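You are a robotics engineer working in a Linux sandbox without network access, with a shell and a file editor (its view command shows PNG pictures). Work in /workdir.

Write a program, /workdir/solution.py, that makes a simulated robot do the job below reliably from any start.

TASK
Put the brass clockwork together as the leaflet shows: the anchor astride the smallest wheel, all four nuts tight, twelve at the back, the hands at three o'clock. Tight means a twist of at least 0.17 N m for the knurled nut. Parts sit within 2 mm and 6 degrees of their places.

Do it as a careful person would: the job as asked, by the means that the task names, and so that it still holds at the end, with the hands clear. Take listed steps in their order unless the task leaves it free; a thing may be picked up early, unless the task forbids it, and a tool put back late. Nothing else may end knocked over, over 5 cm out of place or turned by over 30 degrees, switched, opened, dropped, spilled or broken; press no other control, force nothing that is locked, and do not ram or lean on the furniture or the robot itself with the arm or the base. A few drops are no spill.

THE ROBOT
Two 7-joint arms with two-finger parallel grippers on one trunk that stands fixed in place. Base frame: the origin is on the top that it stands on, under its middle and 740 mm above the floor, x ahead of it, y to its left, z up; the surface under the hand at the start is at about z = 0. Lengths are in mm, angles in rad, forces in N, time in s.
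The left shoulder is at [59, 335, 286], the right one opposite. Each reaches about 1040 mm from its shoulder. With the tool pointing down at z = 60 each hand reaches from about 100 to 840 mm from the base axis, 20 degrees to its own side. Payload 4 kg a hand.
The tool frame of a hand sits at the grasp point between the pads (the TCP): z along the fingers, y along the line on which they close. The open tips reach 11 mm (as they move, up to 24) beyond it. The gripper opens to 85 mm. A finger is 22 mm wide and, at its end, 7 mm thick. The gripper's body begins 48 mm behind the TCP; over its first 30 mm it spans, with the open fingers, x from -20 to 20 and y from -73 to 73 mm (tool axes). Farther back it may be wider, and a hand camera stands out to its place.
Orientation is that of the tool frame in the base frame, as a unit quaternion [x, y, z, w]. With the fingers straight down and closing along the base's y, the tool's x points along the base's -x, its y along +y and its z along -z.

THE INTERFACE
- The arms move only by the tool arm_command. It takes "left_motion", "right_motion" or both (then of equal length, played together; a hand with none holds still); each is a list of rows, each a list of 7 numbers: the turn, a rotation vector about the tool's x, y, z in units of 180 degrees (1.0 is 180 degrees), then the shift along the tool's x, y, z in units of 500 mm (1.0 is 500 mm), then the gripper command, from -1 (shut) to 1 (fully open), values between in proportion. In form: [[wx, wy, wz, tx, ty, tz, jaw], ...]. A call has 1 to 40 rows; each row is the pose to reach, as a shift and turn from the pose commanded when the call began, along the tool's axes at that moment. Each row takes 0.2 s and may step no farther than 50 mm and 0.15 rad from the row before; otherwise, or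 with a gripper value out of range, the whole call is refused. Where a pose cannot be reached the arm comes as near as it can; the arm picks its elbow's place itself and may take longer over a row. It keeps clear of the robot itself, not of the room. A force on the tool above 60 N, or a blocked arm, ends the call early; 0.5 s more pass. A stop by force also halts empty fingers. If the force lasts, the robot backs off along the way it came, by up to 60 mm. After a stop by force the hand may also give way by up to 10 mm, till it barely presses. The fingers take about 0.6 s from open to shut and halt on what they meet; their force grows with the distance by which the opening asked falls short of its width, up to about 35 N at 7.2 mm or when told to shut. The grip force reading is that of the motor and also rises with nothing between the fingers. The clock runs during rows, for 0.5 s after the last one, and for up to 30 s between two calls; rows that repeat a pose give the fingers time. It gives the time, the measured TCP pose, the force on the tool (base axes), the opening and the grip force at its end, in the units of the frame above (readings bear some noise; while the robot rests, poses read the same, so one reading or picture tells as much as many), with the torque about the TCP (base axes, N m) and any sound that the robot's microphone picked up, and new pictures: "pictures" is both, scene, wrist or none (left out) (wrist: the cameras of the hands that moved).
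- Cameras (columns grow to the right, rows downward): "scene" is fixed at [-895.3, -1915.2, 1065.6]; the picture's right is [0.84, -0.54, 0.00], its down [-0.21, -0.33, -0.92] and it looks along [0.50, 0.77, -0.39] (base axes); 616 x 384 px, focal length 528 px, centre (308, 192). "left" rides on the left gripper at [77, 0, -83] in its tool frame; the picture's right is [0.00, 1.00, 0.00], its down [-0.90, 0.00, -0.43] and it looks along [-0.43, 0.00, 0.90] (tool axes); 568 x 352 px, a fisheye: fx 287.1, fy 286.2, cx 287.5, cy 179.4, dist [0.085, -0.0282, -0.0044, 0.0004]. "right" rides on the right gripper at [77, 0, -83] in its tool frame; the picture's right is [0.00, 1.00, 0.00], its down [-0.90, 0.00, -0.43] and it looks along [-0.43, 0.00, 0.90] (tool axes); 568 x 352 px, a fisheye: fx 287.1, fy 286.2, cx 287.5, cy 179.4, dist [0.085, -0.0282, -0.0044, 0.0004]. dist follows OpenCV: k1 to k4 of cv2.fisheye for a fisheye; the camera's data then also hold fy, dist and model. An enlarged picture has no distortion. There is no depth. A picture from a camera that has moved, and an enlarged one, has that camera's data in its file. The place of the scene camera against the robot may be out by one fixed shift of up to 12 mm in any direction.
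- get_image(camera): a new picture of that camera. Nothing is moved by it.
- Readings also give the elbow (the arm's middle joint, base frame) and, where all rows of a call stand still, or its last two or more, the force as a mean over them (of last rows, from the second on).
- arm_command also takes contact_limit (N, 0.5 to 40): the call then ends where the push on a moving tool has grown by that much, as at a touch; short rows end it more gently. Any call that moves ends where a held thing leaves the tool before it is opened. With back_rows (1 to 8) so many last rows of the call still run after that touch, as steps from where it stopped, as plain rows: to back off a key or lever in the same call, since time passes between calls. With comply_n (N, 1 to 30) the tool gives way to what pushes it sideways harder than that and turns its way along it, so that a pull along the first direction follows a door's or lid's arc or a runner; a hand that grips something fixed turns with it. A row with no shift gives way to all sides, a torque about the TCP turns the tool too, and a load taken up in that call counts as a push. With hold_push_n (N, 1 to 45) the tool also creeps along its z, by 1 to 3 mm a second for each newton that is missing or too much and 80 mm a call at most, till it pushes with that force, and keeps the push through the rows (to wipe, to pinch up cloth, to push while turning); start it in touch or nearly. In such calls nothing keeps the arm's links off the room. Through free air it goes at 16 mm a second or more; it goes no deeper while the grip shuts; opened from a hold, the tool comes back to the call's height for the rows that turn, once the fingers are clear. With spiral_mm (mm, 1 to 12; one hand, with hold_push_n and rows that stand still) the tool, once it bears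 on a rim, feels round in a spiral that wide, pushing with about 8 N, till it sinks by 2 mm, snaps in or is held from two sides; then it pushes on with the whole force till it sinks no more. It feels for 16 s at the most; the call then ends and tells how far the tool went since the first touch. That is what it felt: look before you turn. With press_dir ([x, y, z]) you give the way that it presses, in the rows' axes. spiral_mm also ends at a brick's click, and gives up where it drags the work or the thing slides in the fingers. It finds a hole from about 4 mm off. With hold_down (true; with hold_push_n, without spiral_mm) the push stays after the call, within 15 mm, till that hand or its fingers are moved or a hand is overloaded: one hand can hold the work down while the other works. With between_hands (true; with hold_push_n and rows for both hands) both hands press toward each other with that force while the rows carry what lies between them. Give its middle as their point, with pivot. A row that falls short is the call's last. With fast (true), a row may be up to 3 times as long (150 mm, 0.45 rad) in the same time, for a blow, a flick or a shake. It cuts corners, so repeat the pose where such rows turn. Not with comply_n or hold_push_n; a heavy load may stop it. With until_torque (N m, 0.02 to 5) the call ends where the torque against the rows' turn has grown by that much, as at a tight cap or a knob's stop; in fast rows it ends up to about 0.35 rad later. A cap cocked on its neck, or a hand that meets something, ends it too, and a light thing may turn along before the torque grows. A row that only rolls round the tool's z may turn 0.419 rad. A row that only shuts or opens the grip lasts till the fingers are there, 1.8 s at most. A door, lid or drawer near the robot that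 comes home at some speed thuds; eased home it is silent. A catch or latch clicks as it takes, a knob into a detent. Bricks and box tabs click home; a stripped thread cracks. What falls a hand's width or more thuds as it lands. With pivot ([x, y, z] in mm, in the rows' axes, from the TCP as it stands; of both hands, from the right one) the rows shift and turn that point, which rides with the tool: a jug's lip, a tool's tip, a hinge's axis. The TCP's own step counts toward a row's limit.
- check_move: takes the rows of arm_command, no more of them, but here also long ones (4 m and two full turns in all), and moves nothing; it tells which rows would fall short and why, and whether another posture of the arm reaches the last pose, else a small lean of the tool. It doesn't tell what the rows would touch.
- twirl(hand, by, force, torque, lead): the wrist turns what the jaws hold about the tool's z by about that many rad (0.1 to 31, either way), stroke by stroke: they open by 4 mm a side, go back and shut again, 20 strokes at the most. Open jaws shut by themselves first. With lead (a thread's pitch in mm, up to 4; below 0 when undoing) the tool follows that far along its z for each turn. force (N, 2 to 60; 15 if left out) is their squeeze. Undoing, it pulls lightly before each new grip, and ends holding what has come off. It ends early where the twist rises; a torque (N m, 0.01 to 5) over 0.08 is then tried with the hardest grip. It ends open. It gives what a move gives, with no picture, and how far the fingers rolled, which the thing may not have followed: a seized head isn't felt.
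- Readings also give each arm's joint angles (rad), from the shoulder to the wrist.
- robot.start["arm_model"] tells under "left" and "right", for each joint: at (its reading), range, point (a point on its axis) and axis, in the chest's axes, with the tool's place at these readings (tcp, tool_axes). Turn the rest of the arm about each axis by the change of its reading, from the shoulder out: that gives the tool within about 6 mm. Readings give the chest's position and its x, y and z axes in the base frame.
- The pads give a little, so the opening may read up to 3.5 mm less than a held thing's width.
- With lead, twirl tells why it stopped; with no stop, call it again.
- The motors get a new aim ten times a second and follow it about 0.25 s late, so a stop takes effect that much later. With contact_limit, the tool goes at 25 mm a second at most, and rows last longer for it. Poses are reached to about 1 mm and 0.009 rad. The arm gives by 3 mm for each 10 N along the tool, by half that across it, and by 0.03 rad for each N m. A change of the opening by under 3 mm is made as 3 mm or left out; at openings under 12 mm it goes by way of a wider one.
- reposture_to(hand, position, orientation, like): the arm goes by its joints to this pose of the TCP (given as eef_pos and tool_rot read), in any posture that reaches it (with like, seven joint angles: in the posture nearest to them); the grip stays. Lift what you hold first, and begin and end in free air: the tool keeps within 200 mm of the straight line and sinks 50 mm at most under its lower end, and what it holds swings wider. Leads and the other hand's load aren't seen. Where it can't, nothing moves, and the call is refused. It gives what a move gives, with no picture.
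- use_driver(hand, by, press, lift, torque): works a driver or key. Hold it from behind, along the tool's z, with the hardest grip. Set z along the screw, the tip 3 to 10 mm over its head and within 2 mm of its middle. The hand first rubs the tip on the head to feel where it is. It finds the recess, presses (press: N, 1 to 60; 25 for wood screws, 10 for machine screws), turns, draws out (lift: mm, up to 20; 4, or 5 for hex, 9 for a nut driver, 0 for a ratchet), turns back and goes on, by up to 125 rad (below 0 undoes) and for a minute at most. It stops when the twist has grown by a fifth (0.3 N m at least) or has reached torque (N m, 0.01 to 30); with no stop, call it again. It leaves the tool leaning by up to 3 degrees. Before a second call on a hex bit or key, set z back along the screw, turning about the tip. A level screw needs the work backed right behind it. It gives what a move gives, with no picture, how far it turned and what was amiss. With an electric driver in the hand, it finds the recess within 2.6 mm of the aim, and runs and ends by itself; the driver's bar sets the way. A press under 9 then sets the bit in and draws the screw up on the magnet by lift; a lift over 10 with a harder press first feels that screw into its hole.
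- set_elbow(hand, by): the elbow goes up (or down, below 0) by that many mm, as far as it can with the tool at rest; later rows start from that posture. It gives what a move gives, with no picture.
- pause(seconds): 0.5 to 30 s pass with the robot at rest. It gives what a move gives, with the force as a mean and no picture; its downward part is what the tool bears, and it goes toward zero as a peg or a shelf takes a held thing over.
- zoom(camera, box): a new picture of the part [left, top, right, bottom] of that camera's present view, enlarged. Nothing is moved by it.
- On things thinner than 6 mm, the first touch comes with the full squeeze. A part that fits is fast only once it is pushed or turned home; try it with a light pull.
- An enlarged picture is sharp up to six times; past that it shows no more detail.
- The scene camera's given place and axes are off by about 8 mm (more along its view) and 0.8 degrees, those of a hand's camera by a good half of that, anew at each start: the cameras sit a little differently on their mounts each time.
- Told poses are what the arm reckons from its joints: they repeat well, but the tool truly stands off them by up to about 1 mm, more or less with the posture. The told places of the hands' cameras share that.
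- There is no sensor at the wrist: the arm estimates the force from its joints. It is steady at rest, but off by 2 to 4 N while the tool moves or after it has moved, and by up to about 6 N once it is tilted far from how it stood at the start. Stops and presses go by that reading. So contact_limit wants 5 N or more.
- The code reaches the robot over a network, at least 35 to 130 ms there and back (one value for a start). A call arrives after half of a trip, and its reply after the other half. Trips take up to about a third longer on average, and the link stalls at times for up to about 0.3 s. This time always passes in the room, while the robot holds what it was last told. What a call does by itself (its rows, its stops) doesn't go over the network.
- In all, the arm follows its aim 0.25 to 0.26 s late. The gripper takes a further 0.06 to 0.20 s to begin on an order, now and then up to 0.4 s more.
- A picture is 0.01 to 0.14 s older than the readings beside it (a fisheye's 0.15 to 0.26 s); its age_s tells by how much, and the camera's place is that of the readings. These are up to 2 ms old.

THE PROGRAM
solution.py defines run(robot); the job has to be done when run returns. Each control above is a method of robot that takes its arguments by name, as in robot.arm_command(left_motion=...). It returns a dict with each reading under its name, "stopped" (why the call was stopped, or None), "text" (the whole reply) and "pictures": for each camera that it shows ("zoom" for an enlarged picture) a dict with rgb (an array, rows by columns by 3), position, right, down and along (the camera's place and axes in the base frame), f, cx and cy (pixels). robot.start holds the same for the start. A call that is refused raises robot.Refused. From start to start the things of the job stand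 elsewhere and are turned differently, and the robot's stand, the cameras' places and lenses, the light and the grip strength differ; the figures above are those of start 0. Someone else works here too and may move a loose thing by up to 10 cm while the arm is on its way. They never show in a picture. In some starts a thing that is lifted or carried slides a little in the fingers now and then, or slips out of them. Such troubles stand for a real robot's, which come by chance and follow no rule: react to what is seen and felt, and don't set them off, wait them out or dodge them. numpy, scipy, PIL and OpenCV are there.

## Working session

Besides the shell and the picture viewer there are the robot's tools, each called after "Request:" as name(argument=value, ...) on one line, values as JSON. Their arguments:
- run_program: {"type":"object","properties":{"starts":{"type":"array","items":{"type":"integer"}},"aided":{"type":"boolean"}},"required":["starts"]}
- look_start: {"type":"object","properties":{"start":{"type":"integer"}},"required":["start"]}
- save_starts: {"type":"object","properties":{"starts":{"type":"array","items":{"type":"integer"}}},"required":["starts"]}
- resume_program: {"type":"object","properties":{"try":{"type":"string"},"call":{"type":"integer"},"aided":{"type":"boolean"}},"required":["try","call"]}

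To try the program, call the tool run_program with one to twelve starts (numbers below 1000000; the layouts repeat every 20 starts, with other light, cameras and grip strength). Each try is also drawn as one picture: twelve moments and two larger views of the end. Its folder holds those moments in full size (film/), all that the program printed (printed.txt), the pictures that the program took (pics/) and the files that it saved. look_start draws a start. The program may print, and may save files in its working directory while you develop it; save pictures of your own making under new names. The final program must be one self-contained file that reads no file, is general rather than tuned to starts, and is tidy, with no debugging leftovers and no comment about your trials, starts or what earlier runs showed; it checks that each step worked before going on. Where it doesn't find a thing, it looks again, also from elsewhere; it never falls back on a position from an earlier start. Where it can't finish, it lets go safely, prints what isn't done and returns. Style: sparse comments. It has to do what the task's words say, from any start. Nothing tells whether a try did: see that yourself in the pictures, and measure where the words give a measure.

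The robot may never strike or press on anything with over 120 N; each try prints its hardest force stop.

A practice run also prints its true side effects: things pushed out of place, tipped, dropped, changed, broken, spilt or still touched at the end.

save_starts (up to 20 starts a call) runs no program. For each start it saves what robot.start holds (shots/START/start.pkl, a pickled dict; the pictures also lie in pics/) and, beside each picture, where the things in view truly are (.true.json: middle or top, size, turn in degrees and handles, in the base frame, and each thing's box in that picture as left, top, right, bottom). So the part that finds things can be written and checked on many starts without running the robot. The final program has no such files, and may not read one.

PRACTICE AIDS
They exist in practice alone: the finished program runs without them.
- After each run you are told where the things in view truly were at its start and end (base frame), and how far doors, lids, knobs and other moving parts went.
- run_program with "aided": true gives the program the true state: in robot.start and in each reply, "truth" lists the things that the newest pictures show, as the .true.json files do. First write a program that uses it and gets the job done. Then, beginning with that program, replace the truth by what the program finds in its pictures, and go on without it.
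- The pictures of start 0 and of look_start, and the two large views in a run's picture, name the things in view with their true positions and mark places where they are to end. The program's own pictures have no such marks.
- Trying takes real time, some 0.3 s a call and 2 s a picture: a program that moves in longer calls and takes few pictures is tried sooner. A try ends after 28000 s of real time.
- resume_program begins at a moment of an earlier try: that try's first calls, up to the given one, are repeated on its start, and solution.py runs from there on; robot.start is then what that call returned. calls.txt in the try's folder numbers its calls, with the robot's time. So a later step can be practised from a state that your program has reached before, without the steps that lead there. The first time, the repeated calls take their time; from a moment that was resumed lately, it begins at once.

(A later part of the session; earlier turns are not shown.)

View /workdir/v/a.png

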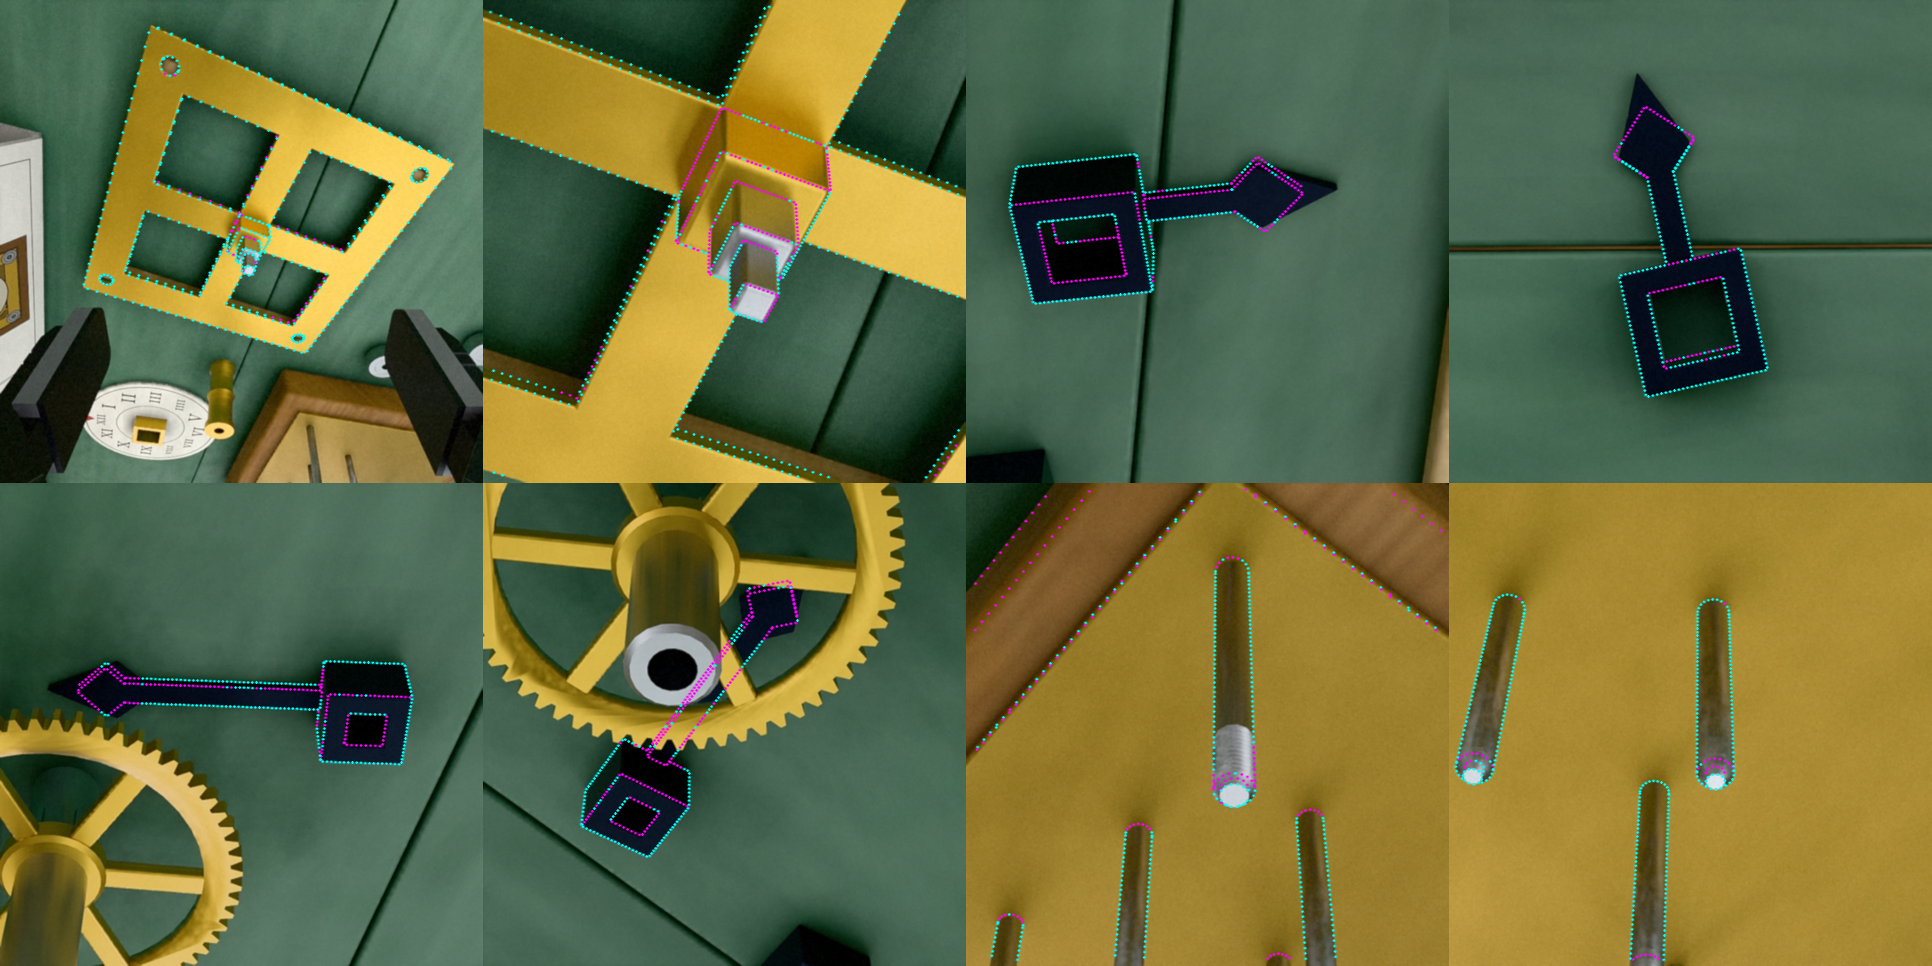

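```bash
cd /workdir; ls; echo ------; cat src/a_base.py; echo ------; cat src/b_shapes.py
```

```text
dev.py
geo.py
lib0.py
lib1.py
mont.py
pics
pk.py
rect.py
runs
shots
solution.py
src
start0
t1.py
t2.py
t3.py
t4.py
t5.py
t6.py
t7.py
t8.py
t9.py
tt.py
v
------
"""Assembles the brass clockwork with two arms and their hand cameras.

Lengths are in mm, angles in rad; a pose is a 4 x 4 matrix in the base frame.
"""
import itertools

import cv2
import numpy as np
from scipy import ndimage
from scipy.optimize import least_squares
from scipy.spatial.transform import Rotation

PI = np.pi
UP = np.array([0.0, 0.0, 1.0])
inv = np.linalg.inv
norm = np.linalg.norm


# ---------------------------------------------------------------- poses

def pose(at=(0, 0, 0), turn=(0, 0, 0)):
    T = np.eye(4)
    T[:3, :3] = turn if np.ndim(turn) == 2 else cv2.Rodrigues(np.array(turn, float))[0]
    T[:3, 3] = at
    return T


def yawed(angle, at=(0, 0, 0)):
    return pose(at, (0, 0, angle))


def rotvec(R):
    return Rotation.from_matrix(R[:3, :3]).as_rotvec()


def carry(T, points):
    return np.asarray(points, float) @ T[:3, :3].T + T[:3, 3]


def shifted(T, by):
    return pose(T[:3, 3] + by, T[:3, :3])


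def nudged(T, step):
    """T shifted by step[:3] and turned by step[3:] about its own origin."""
    return pose(T[:3, 3] + step[:3], pose(turn=step[3:])[:3, :3] @ T[:3, :3])


def gap(A, B):
    """The step that nudges A to B."""
    return np.r_[B[:3, 3] - A[:3, 3], rotvec(B[:3, :3] @ A[:3, :3].T)]


def unit(v):
    return v / np.maximum(norm(v, axis=-1, keepdims=True), 1e-12)


def wrap(angle, period=2 * PI):
    return (angle + period / 2) % period - period / 2


def heading(v):
    return np.arctan2(v[1], v[0])


def flat(angle):
    return np.array([np.cos(angle), np.sin(angle), 0.0])


def swing(a, b):
    """The shortest rotation vector from direction a to direction b."""
    axis = np.cross(a, b)
    if norm(axis) < 1e-9:
        return np.array([0.0 if a @ b > 0 else PI, 0, 0])
    return unit(axis) * np.arctan2(norm(axis), a @ b)


def tilt_of(T):
    return np.arccos(np.clip(T[2, 2], -1, 1))
------


# ---------------------------------------------------------------- shapes

TABLE, BRASS, OAK, PINE, WHITE, DARK, BLUE, RED, SHINY = range(9)


def disc(radius, z0, z1, paint, at=(0, 0), bore=0.0, trust=1.0, rim=None):
    """An upright cylinder; trust weighs its edges in a fit, rim its outer ones."""
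    return [1, *at, 0, radius, radius, bore, z0, z1, paint, trust, trust if rim is None else rim]


def box(length, width, z0, z1, paint, at=(0, 0), turn=0.0, bore=0.0, trust=1.0):
    return [0, *at, turn, length / 2, width / 2, bore / 2, z0, z1, paint, trust, trust]


def span(lo, hi, origin, ray):
    ray = np.where(np.abs(ray) < 1e-9, 1e-9, ray)
    a, b = (lo - origin) / ray, (hi - origin) / ray
    return np.minimum(a, b), np.maximum(a, b)


class Shape:
    """A rigid thing made of upright prisms, for ray casting, edge fitting and clearances."""

    def __init__(self, prisms):
        self.prisms = np.array(prisms, float)
        (self.round, self.x, self.y, self.turn, self.a, self.b, self.bore,
         self.z0, self.z1, self.paint, self.trust, self.rim) = self.prisms.T
        self.round = self.round > 0
        self.paint = self.paint.astype(int)
        self.skin = self._skin(4.0)
        self.middle = (self.skin.min(0) + self.skin.max(0)) / 2
        self.radius = norm(self.skin - self.middle, axis=1).max()

    def _outline(self, k, a, b, step):
        """Points and outward normals round a circle or rectangle about prism k."""
        if self.round[k]:
            angle = np.linspace(0, 2 * PI, max(10, int(2 * PI * a / step)), endpoint=False)
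            out = np.c_[np.cos(angle), np.sin(angle)]
            xy = a * out
        else:
            xy, out = [], []
            for n, depth, half in (((1, 0), a, b), ((0, 1), b, a), ((-1, 0), a, b), ((0, -1), b, a)):
                count = max(2, int(2 * half / step))
                along = (np.arange(count) + 0.5) / count * 2 * half - half
                xy.append(depth * np.array(n) + np.outer(along, (-n[1], n[0])))
                out.append(np.tile(n, (count, 1)))
            xy, out = np.vstack(xy), np.vstack(out)
        R = yawed(self.turn[k])[:2, :2]
        return xy @ R.T + (self.x[k], self.y[k]), out @ R.T

    def _skin(self, step):
        points = []
        for k in range(len(self.prisms)):
            inset = np.arange(0, min(self.a[k], self.b[k]) - self.bore[k], 2 * step)
            rings = [self._outline(k, self.a[k] - d, self.b[k] - d, 2 * step if d else step)[0] for d in inset]
            for z in np.linspace(self.z0[k], self.z1[k], 2 + int((self.z1[k] - self.z0[k]) / step)):
                xy = np.vstack(rings) if z == self.z1[k] else rings[0]
                points.append(np.c_[xy, np.full(len(xy), z)])
        return np.vstack(points)

    def _local(self, x, y):
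        c, s = np.cos(self.turn), np.sin(self.turn)
        return c * x + s * y, c * y - s * x

    def distance(self, points):
        """Distance of each point from the shape, below zero inside; bores count as filled."""
        x, y = self._local(points[:, :1] - self.x, points[:, 1:2] - self.y)
        dx = np.where(self.round, np.hypot(x, y) - self.a, np.abs(x) - self.a)
        dy = np.where(self.round, -1e3, np.abs(y) - self.b)
        dz = np.maximum(self.z0 - points[:, 2:], points[:, 2:] - self.z1)
        outside = np.sqrt(np.maximum(dx, 0) ** 2 + np.maximum(dy, 0) ** 2 + np.maximum(dz, 0) ** 2)
        return (outside + np.minimum(np.maximum(np.maximum(dx, dy), dz), 0)).min(1)

    def cast(self, eye, rays):
        """Range to the first prism along each unit ray, that prism, and whether a flat face is hit."""
        ox, oy = self._local(eye[0] - self.x, eye[1] - self.y)
        dx, dy = self._local(rays[:, :1], rays[:, 1:2])
        dd = np.maximum(dx * dx + dy * dy, 1e-12)
        mid = -(ox * dx + oy * dy) / dd
        miss = ox * ox + oy * oy - mid * mid * dd

        def through(a, b):
            half = np.sqrt(np.abs(a * a - miss) / dd) * np.sign(a * a - miss)
            (x0, x1), (y0, y1) = span(-a, a, ox, dx), span(-b, b, oy, dy)
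            return (np.where(self.round, mid - half, np.maximum(x0, y0)),
                    np.where(self.round, mid + half, np.minimum(x1, y1)))

        lid, floor = span(self.z0, self.z1, eye[2], rays[:, 2:])
        enter, leave = through(self.a, self.b)
        enter, leave = np.maximum(enter, lid), np.minimum(leave, floor)
        near, far = through(self.bore, self.bore)
        hit = np.where((self.bore > 0) & (near < enter) & (enter < far), far, enter)
        hit = np.where((hit < leave) & (hit > 0), hit, np.inf)
        k = hit.argmin(1)
        rows = np.arange(len(rays))
        return hit[rows, k], k, hit[rows, k] == lid[rows, k]

    def edges(self, eye, step):
        """Points on the edges and contours as seen from eye, their tangents and their weights."""
        rows = []
        for k in range(len(self.prisms)):
            z0, z1 = self.z0[k], self.z1[k]
            for a, b, trust in ((self.a[k], self.b[k], self.rim[k]), (self.bore[k], self.bore[k], self.trust[k])):
                if a <= 0 or trust <= 0:
                    continue
                xy, out = self._outline(k, a, b, step * (2.5 if max(a, b) > 45 else 1))
                one = np.ones((len(xy), 1))
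                rows += [np.c_[xy, z * one, -out[:, 1], out[:, 0], 0 * one, trust * one] for z in (z0, z1)]
                if z1 - z0 < 2.5:
                    continue
                if self.round[k]:
                    to = eye[:2] - (self.x[k], self.y[k])
                    side = heading(to) + np.arccos(min(1, a / norm(to))) * np.array([1, -1])
                    posts = a * np.c_[np.cos(side), np.sin(side)]
                else:
                    posts = np.array([[a, b], [a, -b], [-a, b], [-a, -b]]) @ yawed(self.turn[k])[:2, :2].T
                count = max(1, int((z1 - z0) / step / 1.5))
                for (x, y), i in itertools.product(posts + (self.x[k], self.y[k]), range(count)):
                    rows.append([[x, y, z0 + (i + 0.5) / count * (z1 - z0), 0, 0, 1, trust]])
        rows = np.vstack(rows)
        return rows[:, :3], rows[:, 3:6], rows[:, 6]
```

```bash
cd /workdir; cat src/d_vision.py; echo ------; cat dev.py; echo ------; cat lib1.py; echo -----; cat tt.py; echo ----; cat mont.py; echo ---; cat rect.py
```

```text
# ---------------------------------------------------------------- pictures

def ramp(x, zero, one):
    return np.clip((x - zero) / (one - zero), 0, 1)


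def band(x, a, b, c, d):
    return np.minimum(ramp(x, a, b), ramp(x, d, c))


def cast(scene, eye, rays):
    """Range, paint and surface number of the first hit among (shape, pose) pairs."""
    depth = np.full(len(rays), np.inf)
    paint = np.full(len(rays), TABLE)
    surface = np.full(len(rays), -1)
    for n, (shape, T) in enumerate(scene):
        to = carry(T, shape.middle) - eye
        near = np.flatnonzero(to @ to - (rays @ to) ** 2 < (shape.radius + 3) ** 2)
        if len(near):
            t, k, lid = shape.cast(carry(inv(T), eye), rays[near] @ T[:3, :3])
            first = t < depth[near]
            i, k = near[first], k[first]
            shiny = (shape.paint[k] == SHINY) & lid[first]
            depth[i], paint[i] = t[first], np.where(shiny, WHITE, shape.paint[k])
            surface[i] = 1000 * n + 2 * k + lid[first]
    return depth, paint, surface


class View:
    """An undistorted picture with its camera's pose, and what hides part of it."""

    def __init__(self, picture, camera, gains=(1, 1, 1), hiding=()):
        self.camera, self.eye, self.hiding = camera, camera[:3, 3], list(hiding)
        self.f, self.centre = picture['f'], np.array([picture['cx'], picture['cy']]) - PIXEL_CENTRE
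        rgb = np.clip(picture['rgb'].astype(np.float32) / 255 * np.float32(gains), 0, 1)
        self.rgb = cv2.GaussianBlur(rgb, (0, 0), 0.7)
        self.size = np.array(rgb.shape[1::-1])
        self.lab = cv2.cvtColor(self.rgb, cv2.COLOR_RGB2Lab) * np.float32([1, 1.6, 1.2])
        self._paints = None

    @property
    def paints(self):
        """For each paint, how well each pixel matches it, from 0 to 1."""
        if self._paints is None:
            hue, sat, val = cv2.split(cv2.cvtColor(self.rgb, cv2.COLOR_RGB2HSV))
            lit = ramp(val, 0.10, 0.20)
            maps = {
                TABLE: band(hue, 85, 110, 180, 195) * ramp(sat, 0.10, 0.20) * ramp(val, 0.05, 0.12),
                BRASS: band(hue, 36, 42, 62, 80) * ramp(sat, 0.40, 0.55) * lit,
                OAK: band(hue, 12, 20, 36, 42) * ramp(sat, 0.45, 0.58) * lit,
                PINE: band(hue, 15, 24, 44, 54) * band(sat, 0.14, 0.24, 0.45, 0.58) * ramp(val, 0.25, 0.4),
                WHITE: ramp(sat, 0.24, 0.14) * ramp(val, 0.28, 0.42),
                DARK: np.maximum(ramp(val, 0.16, 0.09), band(hue, 195, 210, 270, 300) * ramp(val, 0.32, 0.22)),
                BLUE: band(hue, 192, 205, 235, 250) * ramp(sat, 0.35, 0.5) * ramp(val, 0.14, 0.24),
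                RED: ramp(np.abs(wrap(hue, 360)), 20, 12) * ramp(sat, 0.35, 0.5) * lit,
                SHINY: np.full(hue.shape, 0.5)}
            self._paints = np.dstack([maps[k] for k in range(len(maps))]).astype(np.float32)
        return self._paints

    def project(self, points):
        p = (points - self.eye) @ self.camera[:3, :3]
        return self.centre + self.f * p[..., :2] / np.maximum(p[..., 2:], 1e-3)

    def rays(self, uv):
        xy = (uv - self.centre) / self.f
        return unit(np.concatenate([xy, np.ones(xy.shape[:-1] + (1,))], -1)) @ self.camera[:3, :3].T

    def onto(self, uv, height):
        rays = self.rays(uv)
        return self.eye + rays * (height - self.eye[2]) / np.minimum(rays[..., 2:], -1e-3)

    def shows(self, uv, margin=2):
        return ((uv > margin) & (uv < self.size - 1 - margin)).all(-1)

    def sample(self, image, uv):
        uv = uv.astype(np.float32)
        return cv2.remap(image, uv[..., 0], uv[..., 1], cv2.INTER_LINEAR, borderMode=cv2.BORDER_REPLICATE)

    def edge_points(self, shape, T, others, spacing):
        """The shape's visible edge points with their normals in the picture and the paints on both sides."""
        scale = norm(carry(T, shape.middle) - self.eye) / self.f
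        local, tangent, trust = shape.edges(carry(inv(T), self.eye), spacing * scale)
        P = carry(T, local)
        uv = self.project(P)
        along = self.project(P + 0.1 * tangent @ T[:3, :3].T) - uv
        keep = self.shows(uv, 6) & (norm(along, axis=1) > 0.02 / scale)
        local, P, uv, trust, along = local[keep], P[keep], uv[keep], trust[keep], unit(along[keep])
        normal = along[:, ::-1] * (1, -1)
        scene = [(shape, T), *others, *self.hiding]
        (d0, p0, s0), (d1, p1, s1) = (cast(scene, self.eye, self.rays(uv + k * normal)) for k in (-0.8, 0.8))
        reach = norm(P - self.eye, axis=1)
        slack = 1.0 + 4 * scale
        keep = (cast(scene, self.eye, unit(P - self.eye))[0] > reach - slack) & (s0 != s1)
        keep &= np.minimum(d0, d1) > reach - 2 * slack
        with np.errstate(invalid='ignore'):
            level = (s0 % 2 == 1) & (s1 % 2 == 1) & (np.abs(d0 - d1) < slack)
        keep &= ((s0 // 1000 == 0) | (s1 // 1000 == 0)) & ~(level & (p0 == p1))
        trust = trust * np.where(p0 == p1, 0.3, 1.0)
        return local[keep], normal[keep], trust[keep], p0[keep], p1[keep]

    def find_edges(self, uv, normal, paint0, paint1, reach):
        """Offset of the best edge along each normal, in pixels, and its strength from 0 to 1."""
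        s = np.arange(-reach - 1.5, reach + 1.6, 0.5)
        grid = uv[:, None] + s[:, None] * normal[:, None]
        side = normal[:, None, ::-1] * (1, -1)
        colour = sum(self.sample(self.lab, grid + k * side) for k in (-1.2, 0, 1.2)) / 3
        slope = norm(colour[:, 4:] - colour[:, :-4], axis=2)
        s = s[2:-2]
        score = np.sqrt(slope) * np.exp(-0.5 * (s / (0.8 * reach)) ** 2)
        if reach > 2.5:
            rows = np.arange(len(uv))[:, None]
            for paint, k in ((paint0, -2.0), (paint1, 2.0)):
                at = np.rint(np.clip(grid[:, 2:-2] + k * normal[:, None], 0, self.size - 1)).astype(int)
                score = score * (0.3 + self.paints[at[..., 1], at[..., 0], paint[rows]])
        peak = (slope[:, 1:-1] >= slope[:, :-2]) & (slope[:, 1:-1] > slope[:, 2:])
        i = (score[:, 1:-1] * peak).argmax(1)
        rows = np.arange(len(uv))
        a, b, c = (slope[rows, i + k] for k in range(3))
        offset = s[i + 1] + 0.25 * np.clip((a - c) / np.minimum(a - 2 * b + c, -1e-6), -1, 1)
        return offset, ramp(b, 2.5, 14) * peak[rows, i]


class Fit:
    """A fitted pose, the share of its edges that were found, and its information matrix."""

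    def __init__(self, T, share=0.0, info=None):
        self.T, self.share, self.info = T, share, info


def fit(views, shape, T, spread, others=(), reaches=(8, 5, 3, 2, 2), spacing=6.0):
    """Refines a pose by the edges in the views; spread is the start's uncertainty, as a step."""
    start, prior = T, np.diag(1 / np.square(spread))
    share, info = 0.0, np.zeros((6, 6))
    for reach in reaches:
        found = []
        for view in views:
            local, normal, trust, p0, p1 = view.edge_points(shape, T, others, spacing)
            if len(local):
                uv = view.project(carry(T, local))
                offset, strength = view.find_edges(uv, normal, p0, p1, reach)
                found.append((view, local, normal, uv + offset[:, None] * normal, trust, strength))
        if not found:
            break
        trust, strength = (np.concatenate([f[k] for f in found]) for k in (4, 5))
        for width in np.geomspace(1.3 * reach, max(1.2, 0.5 * reach), 4):
            error, slope = [], []
            for view, local, normal, target, _, _ in found:
                P = carry(T, local)
                uv = view.project(P)
                error.append(((target - uv) * normal).sum(1))
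                depth = (P - view.eye) @ view.camera[:3, 2]
                pull = np.c_[view.f * normal, -((uv - view.centre) * normal).sum(1)] / depth[:, None]
                pull = pull @ view.camera[:3, :3].T
                slope.append(np.c_[pull, np.cross(P - T[:3, 3], pull)])
            error, slope = np.concatenate(error), np.vstack(slope)
            weight = trust * strength * np.maximum(0, 1 - (error / width) ** 2) ** 2 / (0.75 * reach) ** 2
            info = slope.T @ (slope * weight[:, None])
            T = nudged(T, np.linalg.solve(info + prior, slope.T @ (weight * error) + prior @ gap(T, start)))
        share = (trust * (strength > 0.15) * (np.abs(error) < 1.2)).sum() / trust.sum()
    return Fit(T, share, info)
------
import glob,pickle,os,sys
PIXEL_CENTRE=0.5
for _f in sorted(glob.glob('/workdir/src/*.py')):
    exec(compile(open(_f).read(),_f,'exec'),globals())
np.set_printoptions(precision=2,suppress=True,linewidth=200)
from mont import mont
def loadr(f): return pickle.load(open(f,'rb'))
def told(p):
    u,_,vt=np.linalg.svd(np.c_[p['right'],p['down'],p['along']]); return pose(p['position'],u@vt)
def pic(f): return list(loadr(f)['pictures'].values())[0]
def overlay(view,scene,scale=2,spacing=5,crop=None):
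    im=cv2.resize((view.rgb[:,:,::-1]**0.85*255).astype(np.uint8),None,fx=scale,fy=scale,interpolation=cv2.INTER_CUBIC)
    for n,(shape,T) in enumerate(scene):
        local,normal,trust,p0,p1=view.edge_points(shape,T,scene[:n]+scene[n+1:],spacing)
        if not len(local): continue
        uv=view.project(carry(T,local)); off,st=view.find_edges(uv,normal,p0,p1,2)
        for q,o,s in zip(uv,off,st):
            c=(0,0,255) if (s>0.15 and abs(o)<1.2) else (255,0,255)
            cv2.circle(im,tuple(np.rint(((q+0.5)*scale-0.5)*16).astype(int)),12,c if c==(255,0,255) else (255,255,0),-1,cv2.LINE_AA,4)
    if crop is not None:
        u=(view.project(np.array(crop[0],float))*scale).astype(int); r=crop[1]
        im=cv2.getRectSubPix(im,(2*r,2*r),(float(u[0]),float(u[1])))
    return im
------
import numpy as np, cv2, pickle, time
from scipy.spatial.transform import Rotation as Rot
DOWN=np.array([[-1.,0,0],[0,1,0],[0,0,-1]])
def Rz(a): return Rot.from_rotvec([0,0,a]).as_matrix()
def Ry(a): return Rot.from_rotvec([0,a,0]).as_matrix()
def Rx(a): return Rot.from_rotvec([a,0,0]).as_matrix()
def wrap(a): return (a+np.pi)%(2*np.pi)-np.pi
BASE={'left':np.array([60.,330]),'right':np.array([60.,-330])}
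CAM=np.array([77.,0,-83])
def project(p,P):
    P=np.atleast_2d(np.array(P,float))-p['position']
    x,y,z=P@p['right'],P@p['down'],P@p['along']
    if 'dist' in p:
        r=np.hypot(x,y)+1e-12; th=np.arctan2(r,z); k=p['dist']
        td=th*(1+k[0]*th**2+k[1]*th**4+k[2]*th**6+k[3]*th**8)
        return np.c_[p['cx']+p['f']*td*x/r,p['cy']+p['fy']*td*y/r]
    return np.c_[p['cx']+p['f']*x/z,p['cy']+p['f']*y/z]
def campose(target,dist,az,el,off=0.0):
    d=np.array([np.cos(az)*np.cos(el),np.sin(az)*np.cos(el),-np.sin(el)])
    c=np.array(target,float)-dist*d
    tilt=(np.pi/2-el)-0.4446+off
    R=Rz(az)@Ry(-tilt)@DOWN
    return c-R@CAM,R
class X:
    def __init__(s,robot):
        s.r=robot; s.st=robot.start; s.jaw={'left':1.,'right':1.}; s.n=0
    def pose(s,h):
        return np.array(s.st[h+'_eef_pos'],float),Rot.from_quat(s.st[h+'_tool_rot']).as_matrix()
    def rows(s,h,poses):
        p0,R0=s.pose(h)
        return [list(Rot.from_matrix(R0.T@R).as_rotvec()/np.pi)+list(R0.T@(p-p0)/500)+[s.jaw[h]] for p,R in poses]
    def go(s,h,p=None,R=None,jaw=None,step=45,hold=0,**kw):
        p0,R0=s.pose(h)
        p=p0 if p is None else np.array(p,float); R=R0 if R is None else R
        if jaw is not None: s.jaw[h]=jaw
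        w=Rot.from_matrix(R0.T@R).as_rotvec(); t=R0.T@(p-p0)
        n=int(max(1,np.ceil(np.linalg.norm(t)/step),np.ceil(np.linalg.norm(w)/0.14)))
        rows=[list(w*k/n/np.pi)+list(t*k/n/500)+[s.jaw[h]] for k in range(1,n+1)]
        rows+= [rows[-1]]*hold
        kw.setdefault('pictures','none')
        s.st=s.r.arm_command(**{h+'_motion':rows},**kw)
        return s.st
    def cyl(s,h,p,R,psi=None):
        d=p[:2]-BASE[h]; az=np.arctan2(d[1],d[0])
        z=R[:,2]; ax=np.cross([0,0,-1],z); n=np.linalg.norm(ax)
        tv=ax/n*np.arctan2(n,-z[2]) if n>1e-9 else ax
        R1=Rot.from_rotvec(-tv).as_matrix()@R
        yaw=np.arctan2(R1[1,0],R1[0,0]); ps=wrap(yaw-az)
        if psi is not None: ps=psi+wrap(ps-psi)
        return np.r_[az,np.hypot(*d),p[2],ps,(Rz(-az)@tv)[:2]]
    def uncyl(s,h,c):
        p=np.r_[BASE[h]+c[1]*np.array([np.cos(c[0]),np.sin(c[0])]),c[2]]
        R=Rz(c[0])@Rot.from_rotvec([c[4],c[5],0]).as_matrix()@Rz(c[3]+np.pi)@DOWN
        return p,R
    def travel(s,h,p,R,hold=2):
        p0,R0=s.pose(h)
        a=s.cyl(h,p0,R0,psi=(-1 if h=='left' else 1)*s.st[h+'_joint angles'][6]); b=s.cyl(h,np.array(p,float),R)
        n=1
        while True:
            P=[s.uncyl(h,a+(b-a)*k/n) for k in range(n+1)]
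            if all(np.linalg.norm(P[k+1][0]-P[k][0])<45 and Rot.from_matrix(P[k][1].T@P[k+1][1]).magnitude()<0.14 for k in range(n)): break
            n+=1
        P=P[1:]+[P[-1]]*hold
        while P:
            s.st=s.r.arm_command(**{h+'_motion':s.rows(h,P[:20])},pictures='none'); P=P[20:]
        return s.st
    def save(s,name,r):
        pickle.dump({'state':{k:v for k,v in s.st.items() if k!='pictures'},'pictures':r['pictures']},open(name+'.pkl','wb'))
    def img(s,h,name=None):
        r=s.r.get_image(camera=h); p=r['pictures'][h]
        if name: s.save(name,r)
        return p
    def zoom(s,h,box,name=None):
        r=s.r.zoom(camera=h,box=box); p=r['pictures']['zoom']
        if name: s.save(name,r)
        return p
    def zoomat(x,h,P,rad,name=None,cam=None):
        p0,R=x.pose(h)
        c=p0+R@CAM
        cam=dict(position=c,right=R@[0,1,0],down=R@[-.9027,0,-.4301],along=R@[-.4301,0,.9027],f=287.1,fy=286.2,cx=287.5,cy=179.4,dist=[0.085,-0.0282,-0.0044,0.0004])
        uv=project(cam,P)[0]; r=max(47,287*rad/np.linalg.norm(np.array(P)-c))
        return x.zoom(h,[float(max(0,uv[0]-r)),float(max(0,uv[1]-r)),float(min(568,uv[0]+r)),float(min(352,uv[1]+r))],name)
-----
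import json,sys,glob
def things(s):
    out={}
    for c in ['scene','left','right']:
        for t in json.load(open(f'shots/{s}/pics/000_{c}.true.json'))['things']:
            k=(t['name'],tuple(t['centre']))
            out[k]=t
    return list(out.values())
if __name__=='__main__':
  import pickle
  for s in range(20):
    st=pickle.load(open(f'shots/{s}/start.pkl','rb'))
    print('---',s,st['left_eef_pos'],st['right_eef_pos'],st['chest position'])
    for t in things(s):
        print('  ',t['name'],t['centre'],t['size'],t['yaw'],t['tilt'],t['foot_top_z'],{k:v for k,v in t.items() if k not in('name','centre','size','yaw','tilt','foot_top_z','box')} or '')
----
import sys,cv2,numpy as np
def mont(files,out,cols=3,scale=1.0,labels=True):
    ims=[cv2.imread(f) if isinstance(f,str) else f for f in files]
    ims=[cv2.resize(i,None,fx=scale,fy=scale,interpolation=cv2.INTER_CUBIC if scale>1 else cv2.INTER_AREA) for i in ims]
    h=max(i.shape[0] for i in ims); w=max(i.shape[1] for i in ims)
    rows=(len(ims)+cols-1)//cols
    M=np.zeros((rows*h,cols*w,3),np.uint8)
    for k,i in enumerate(ims):
        r,c=divmod(k,cols); M[r*h:r*h+i.shape[0],c*w:c*w+i.shape[1]]=i
        if labels and isinstance(files[k],str):
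            cv2.putText(M,files[k][-28:],(c*w+3,r*h+12),0,0.4,(0,0,255),1)
    cv2.imwrite(out,M)
if __name__=='__main__':
    mont(sys.argv[4:],sys.argv[1],int(sys.argv[2]),float(sys.argv[3]))
---
import numpy as np,cv2
from pk import *
from lib1 import project
def rect(p,O,ex,ey,xr,yr,s=4,grid=10,gamma=0.8):
    xs=np.arange(xr[0],xr[1],1/s); ys=np.arange(yr[1],yr[0],-1/s)
    X,Y=np.meshgrid(xs,ys); P=np.array(O,float)+X.reshape(-1,1)*np.array(ex)+Y.reshape(-1,1)*np.array(ey)
    uv=project(p,P).astype(np.float32)
    im=cv2.remap(bgr(p,gamma),uv[:,0].reshape(X.shape),uv[:,1].reshape(X.shape),cv2.INTER_CUBIC)
    o=im.copy()
    for g in np.arange(np.ceil(xr[0]/grid)*grid,xr[1],grid):
        u=int(round((g-xr[0])*s)); cv2.line(o,(u,0),(u,im.shape[0]),(0,0,255),1); cv2.putText(im,'%g'%g,(u+1,10),0,0.33,(255,255,255),1)
    for g in np.arange(np.ceil(yr[0]/grid)*grid,yr[1],grid):
        v=int(round((yr[1]-g)*s)); cv2.line(o,(0,v),(im.shape[1],v),(0,0,255),1); cv2.putText(im,'%g'%g,(0,v-1),0,0.33,(255,255,255),1)
    return cv2.addWeighted(im,0.75,o,0.25,0)
```

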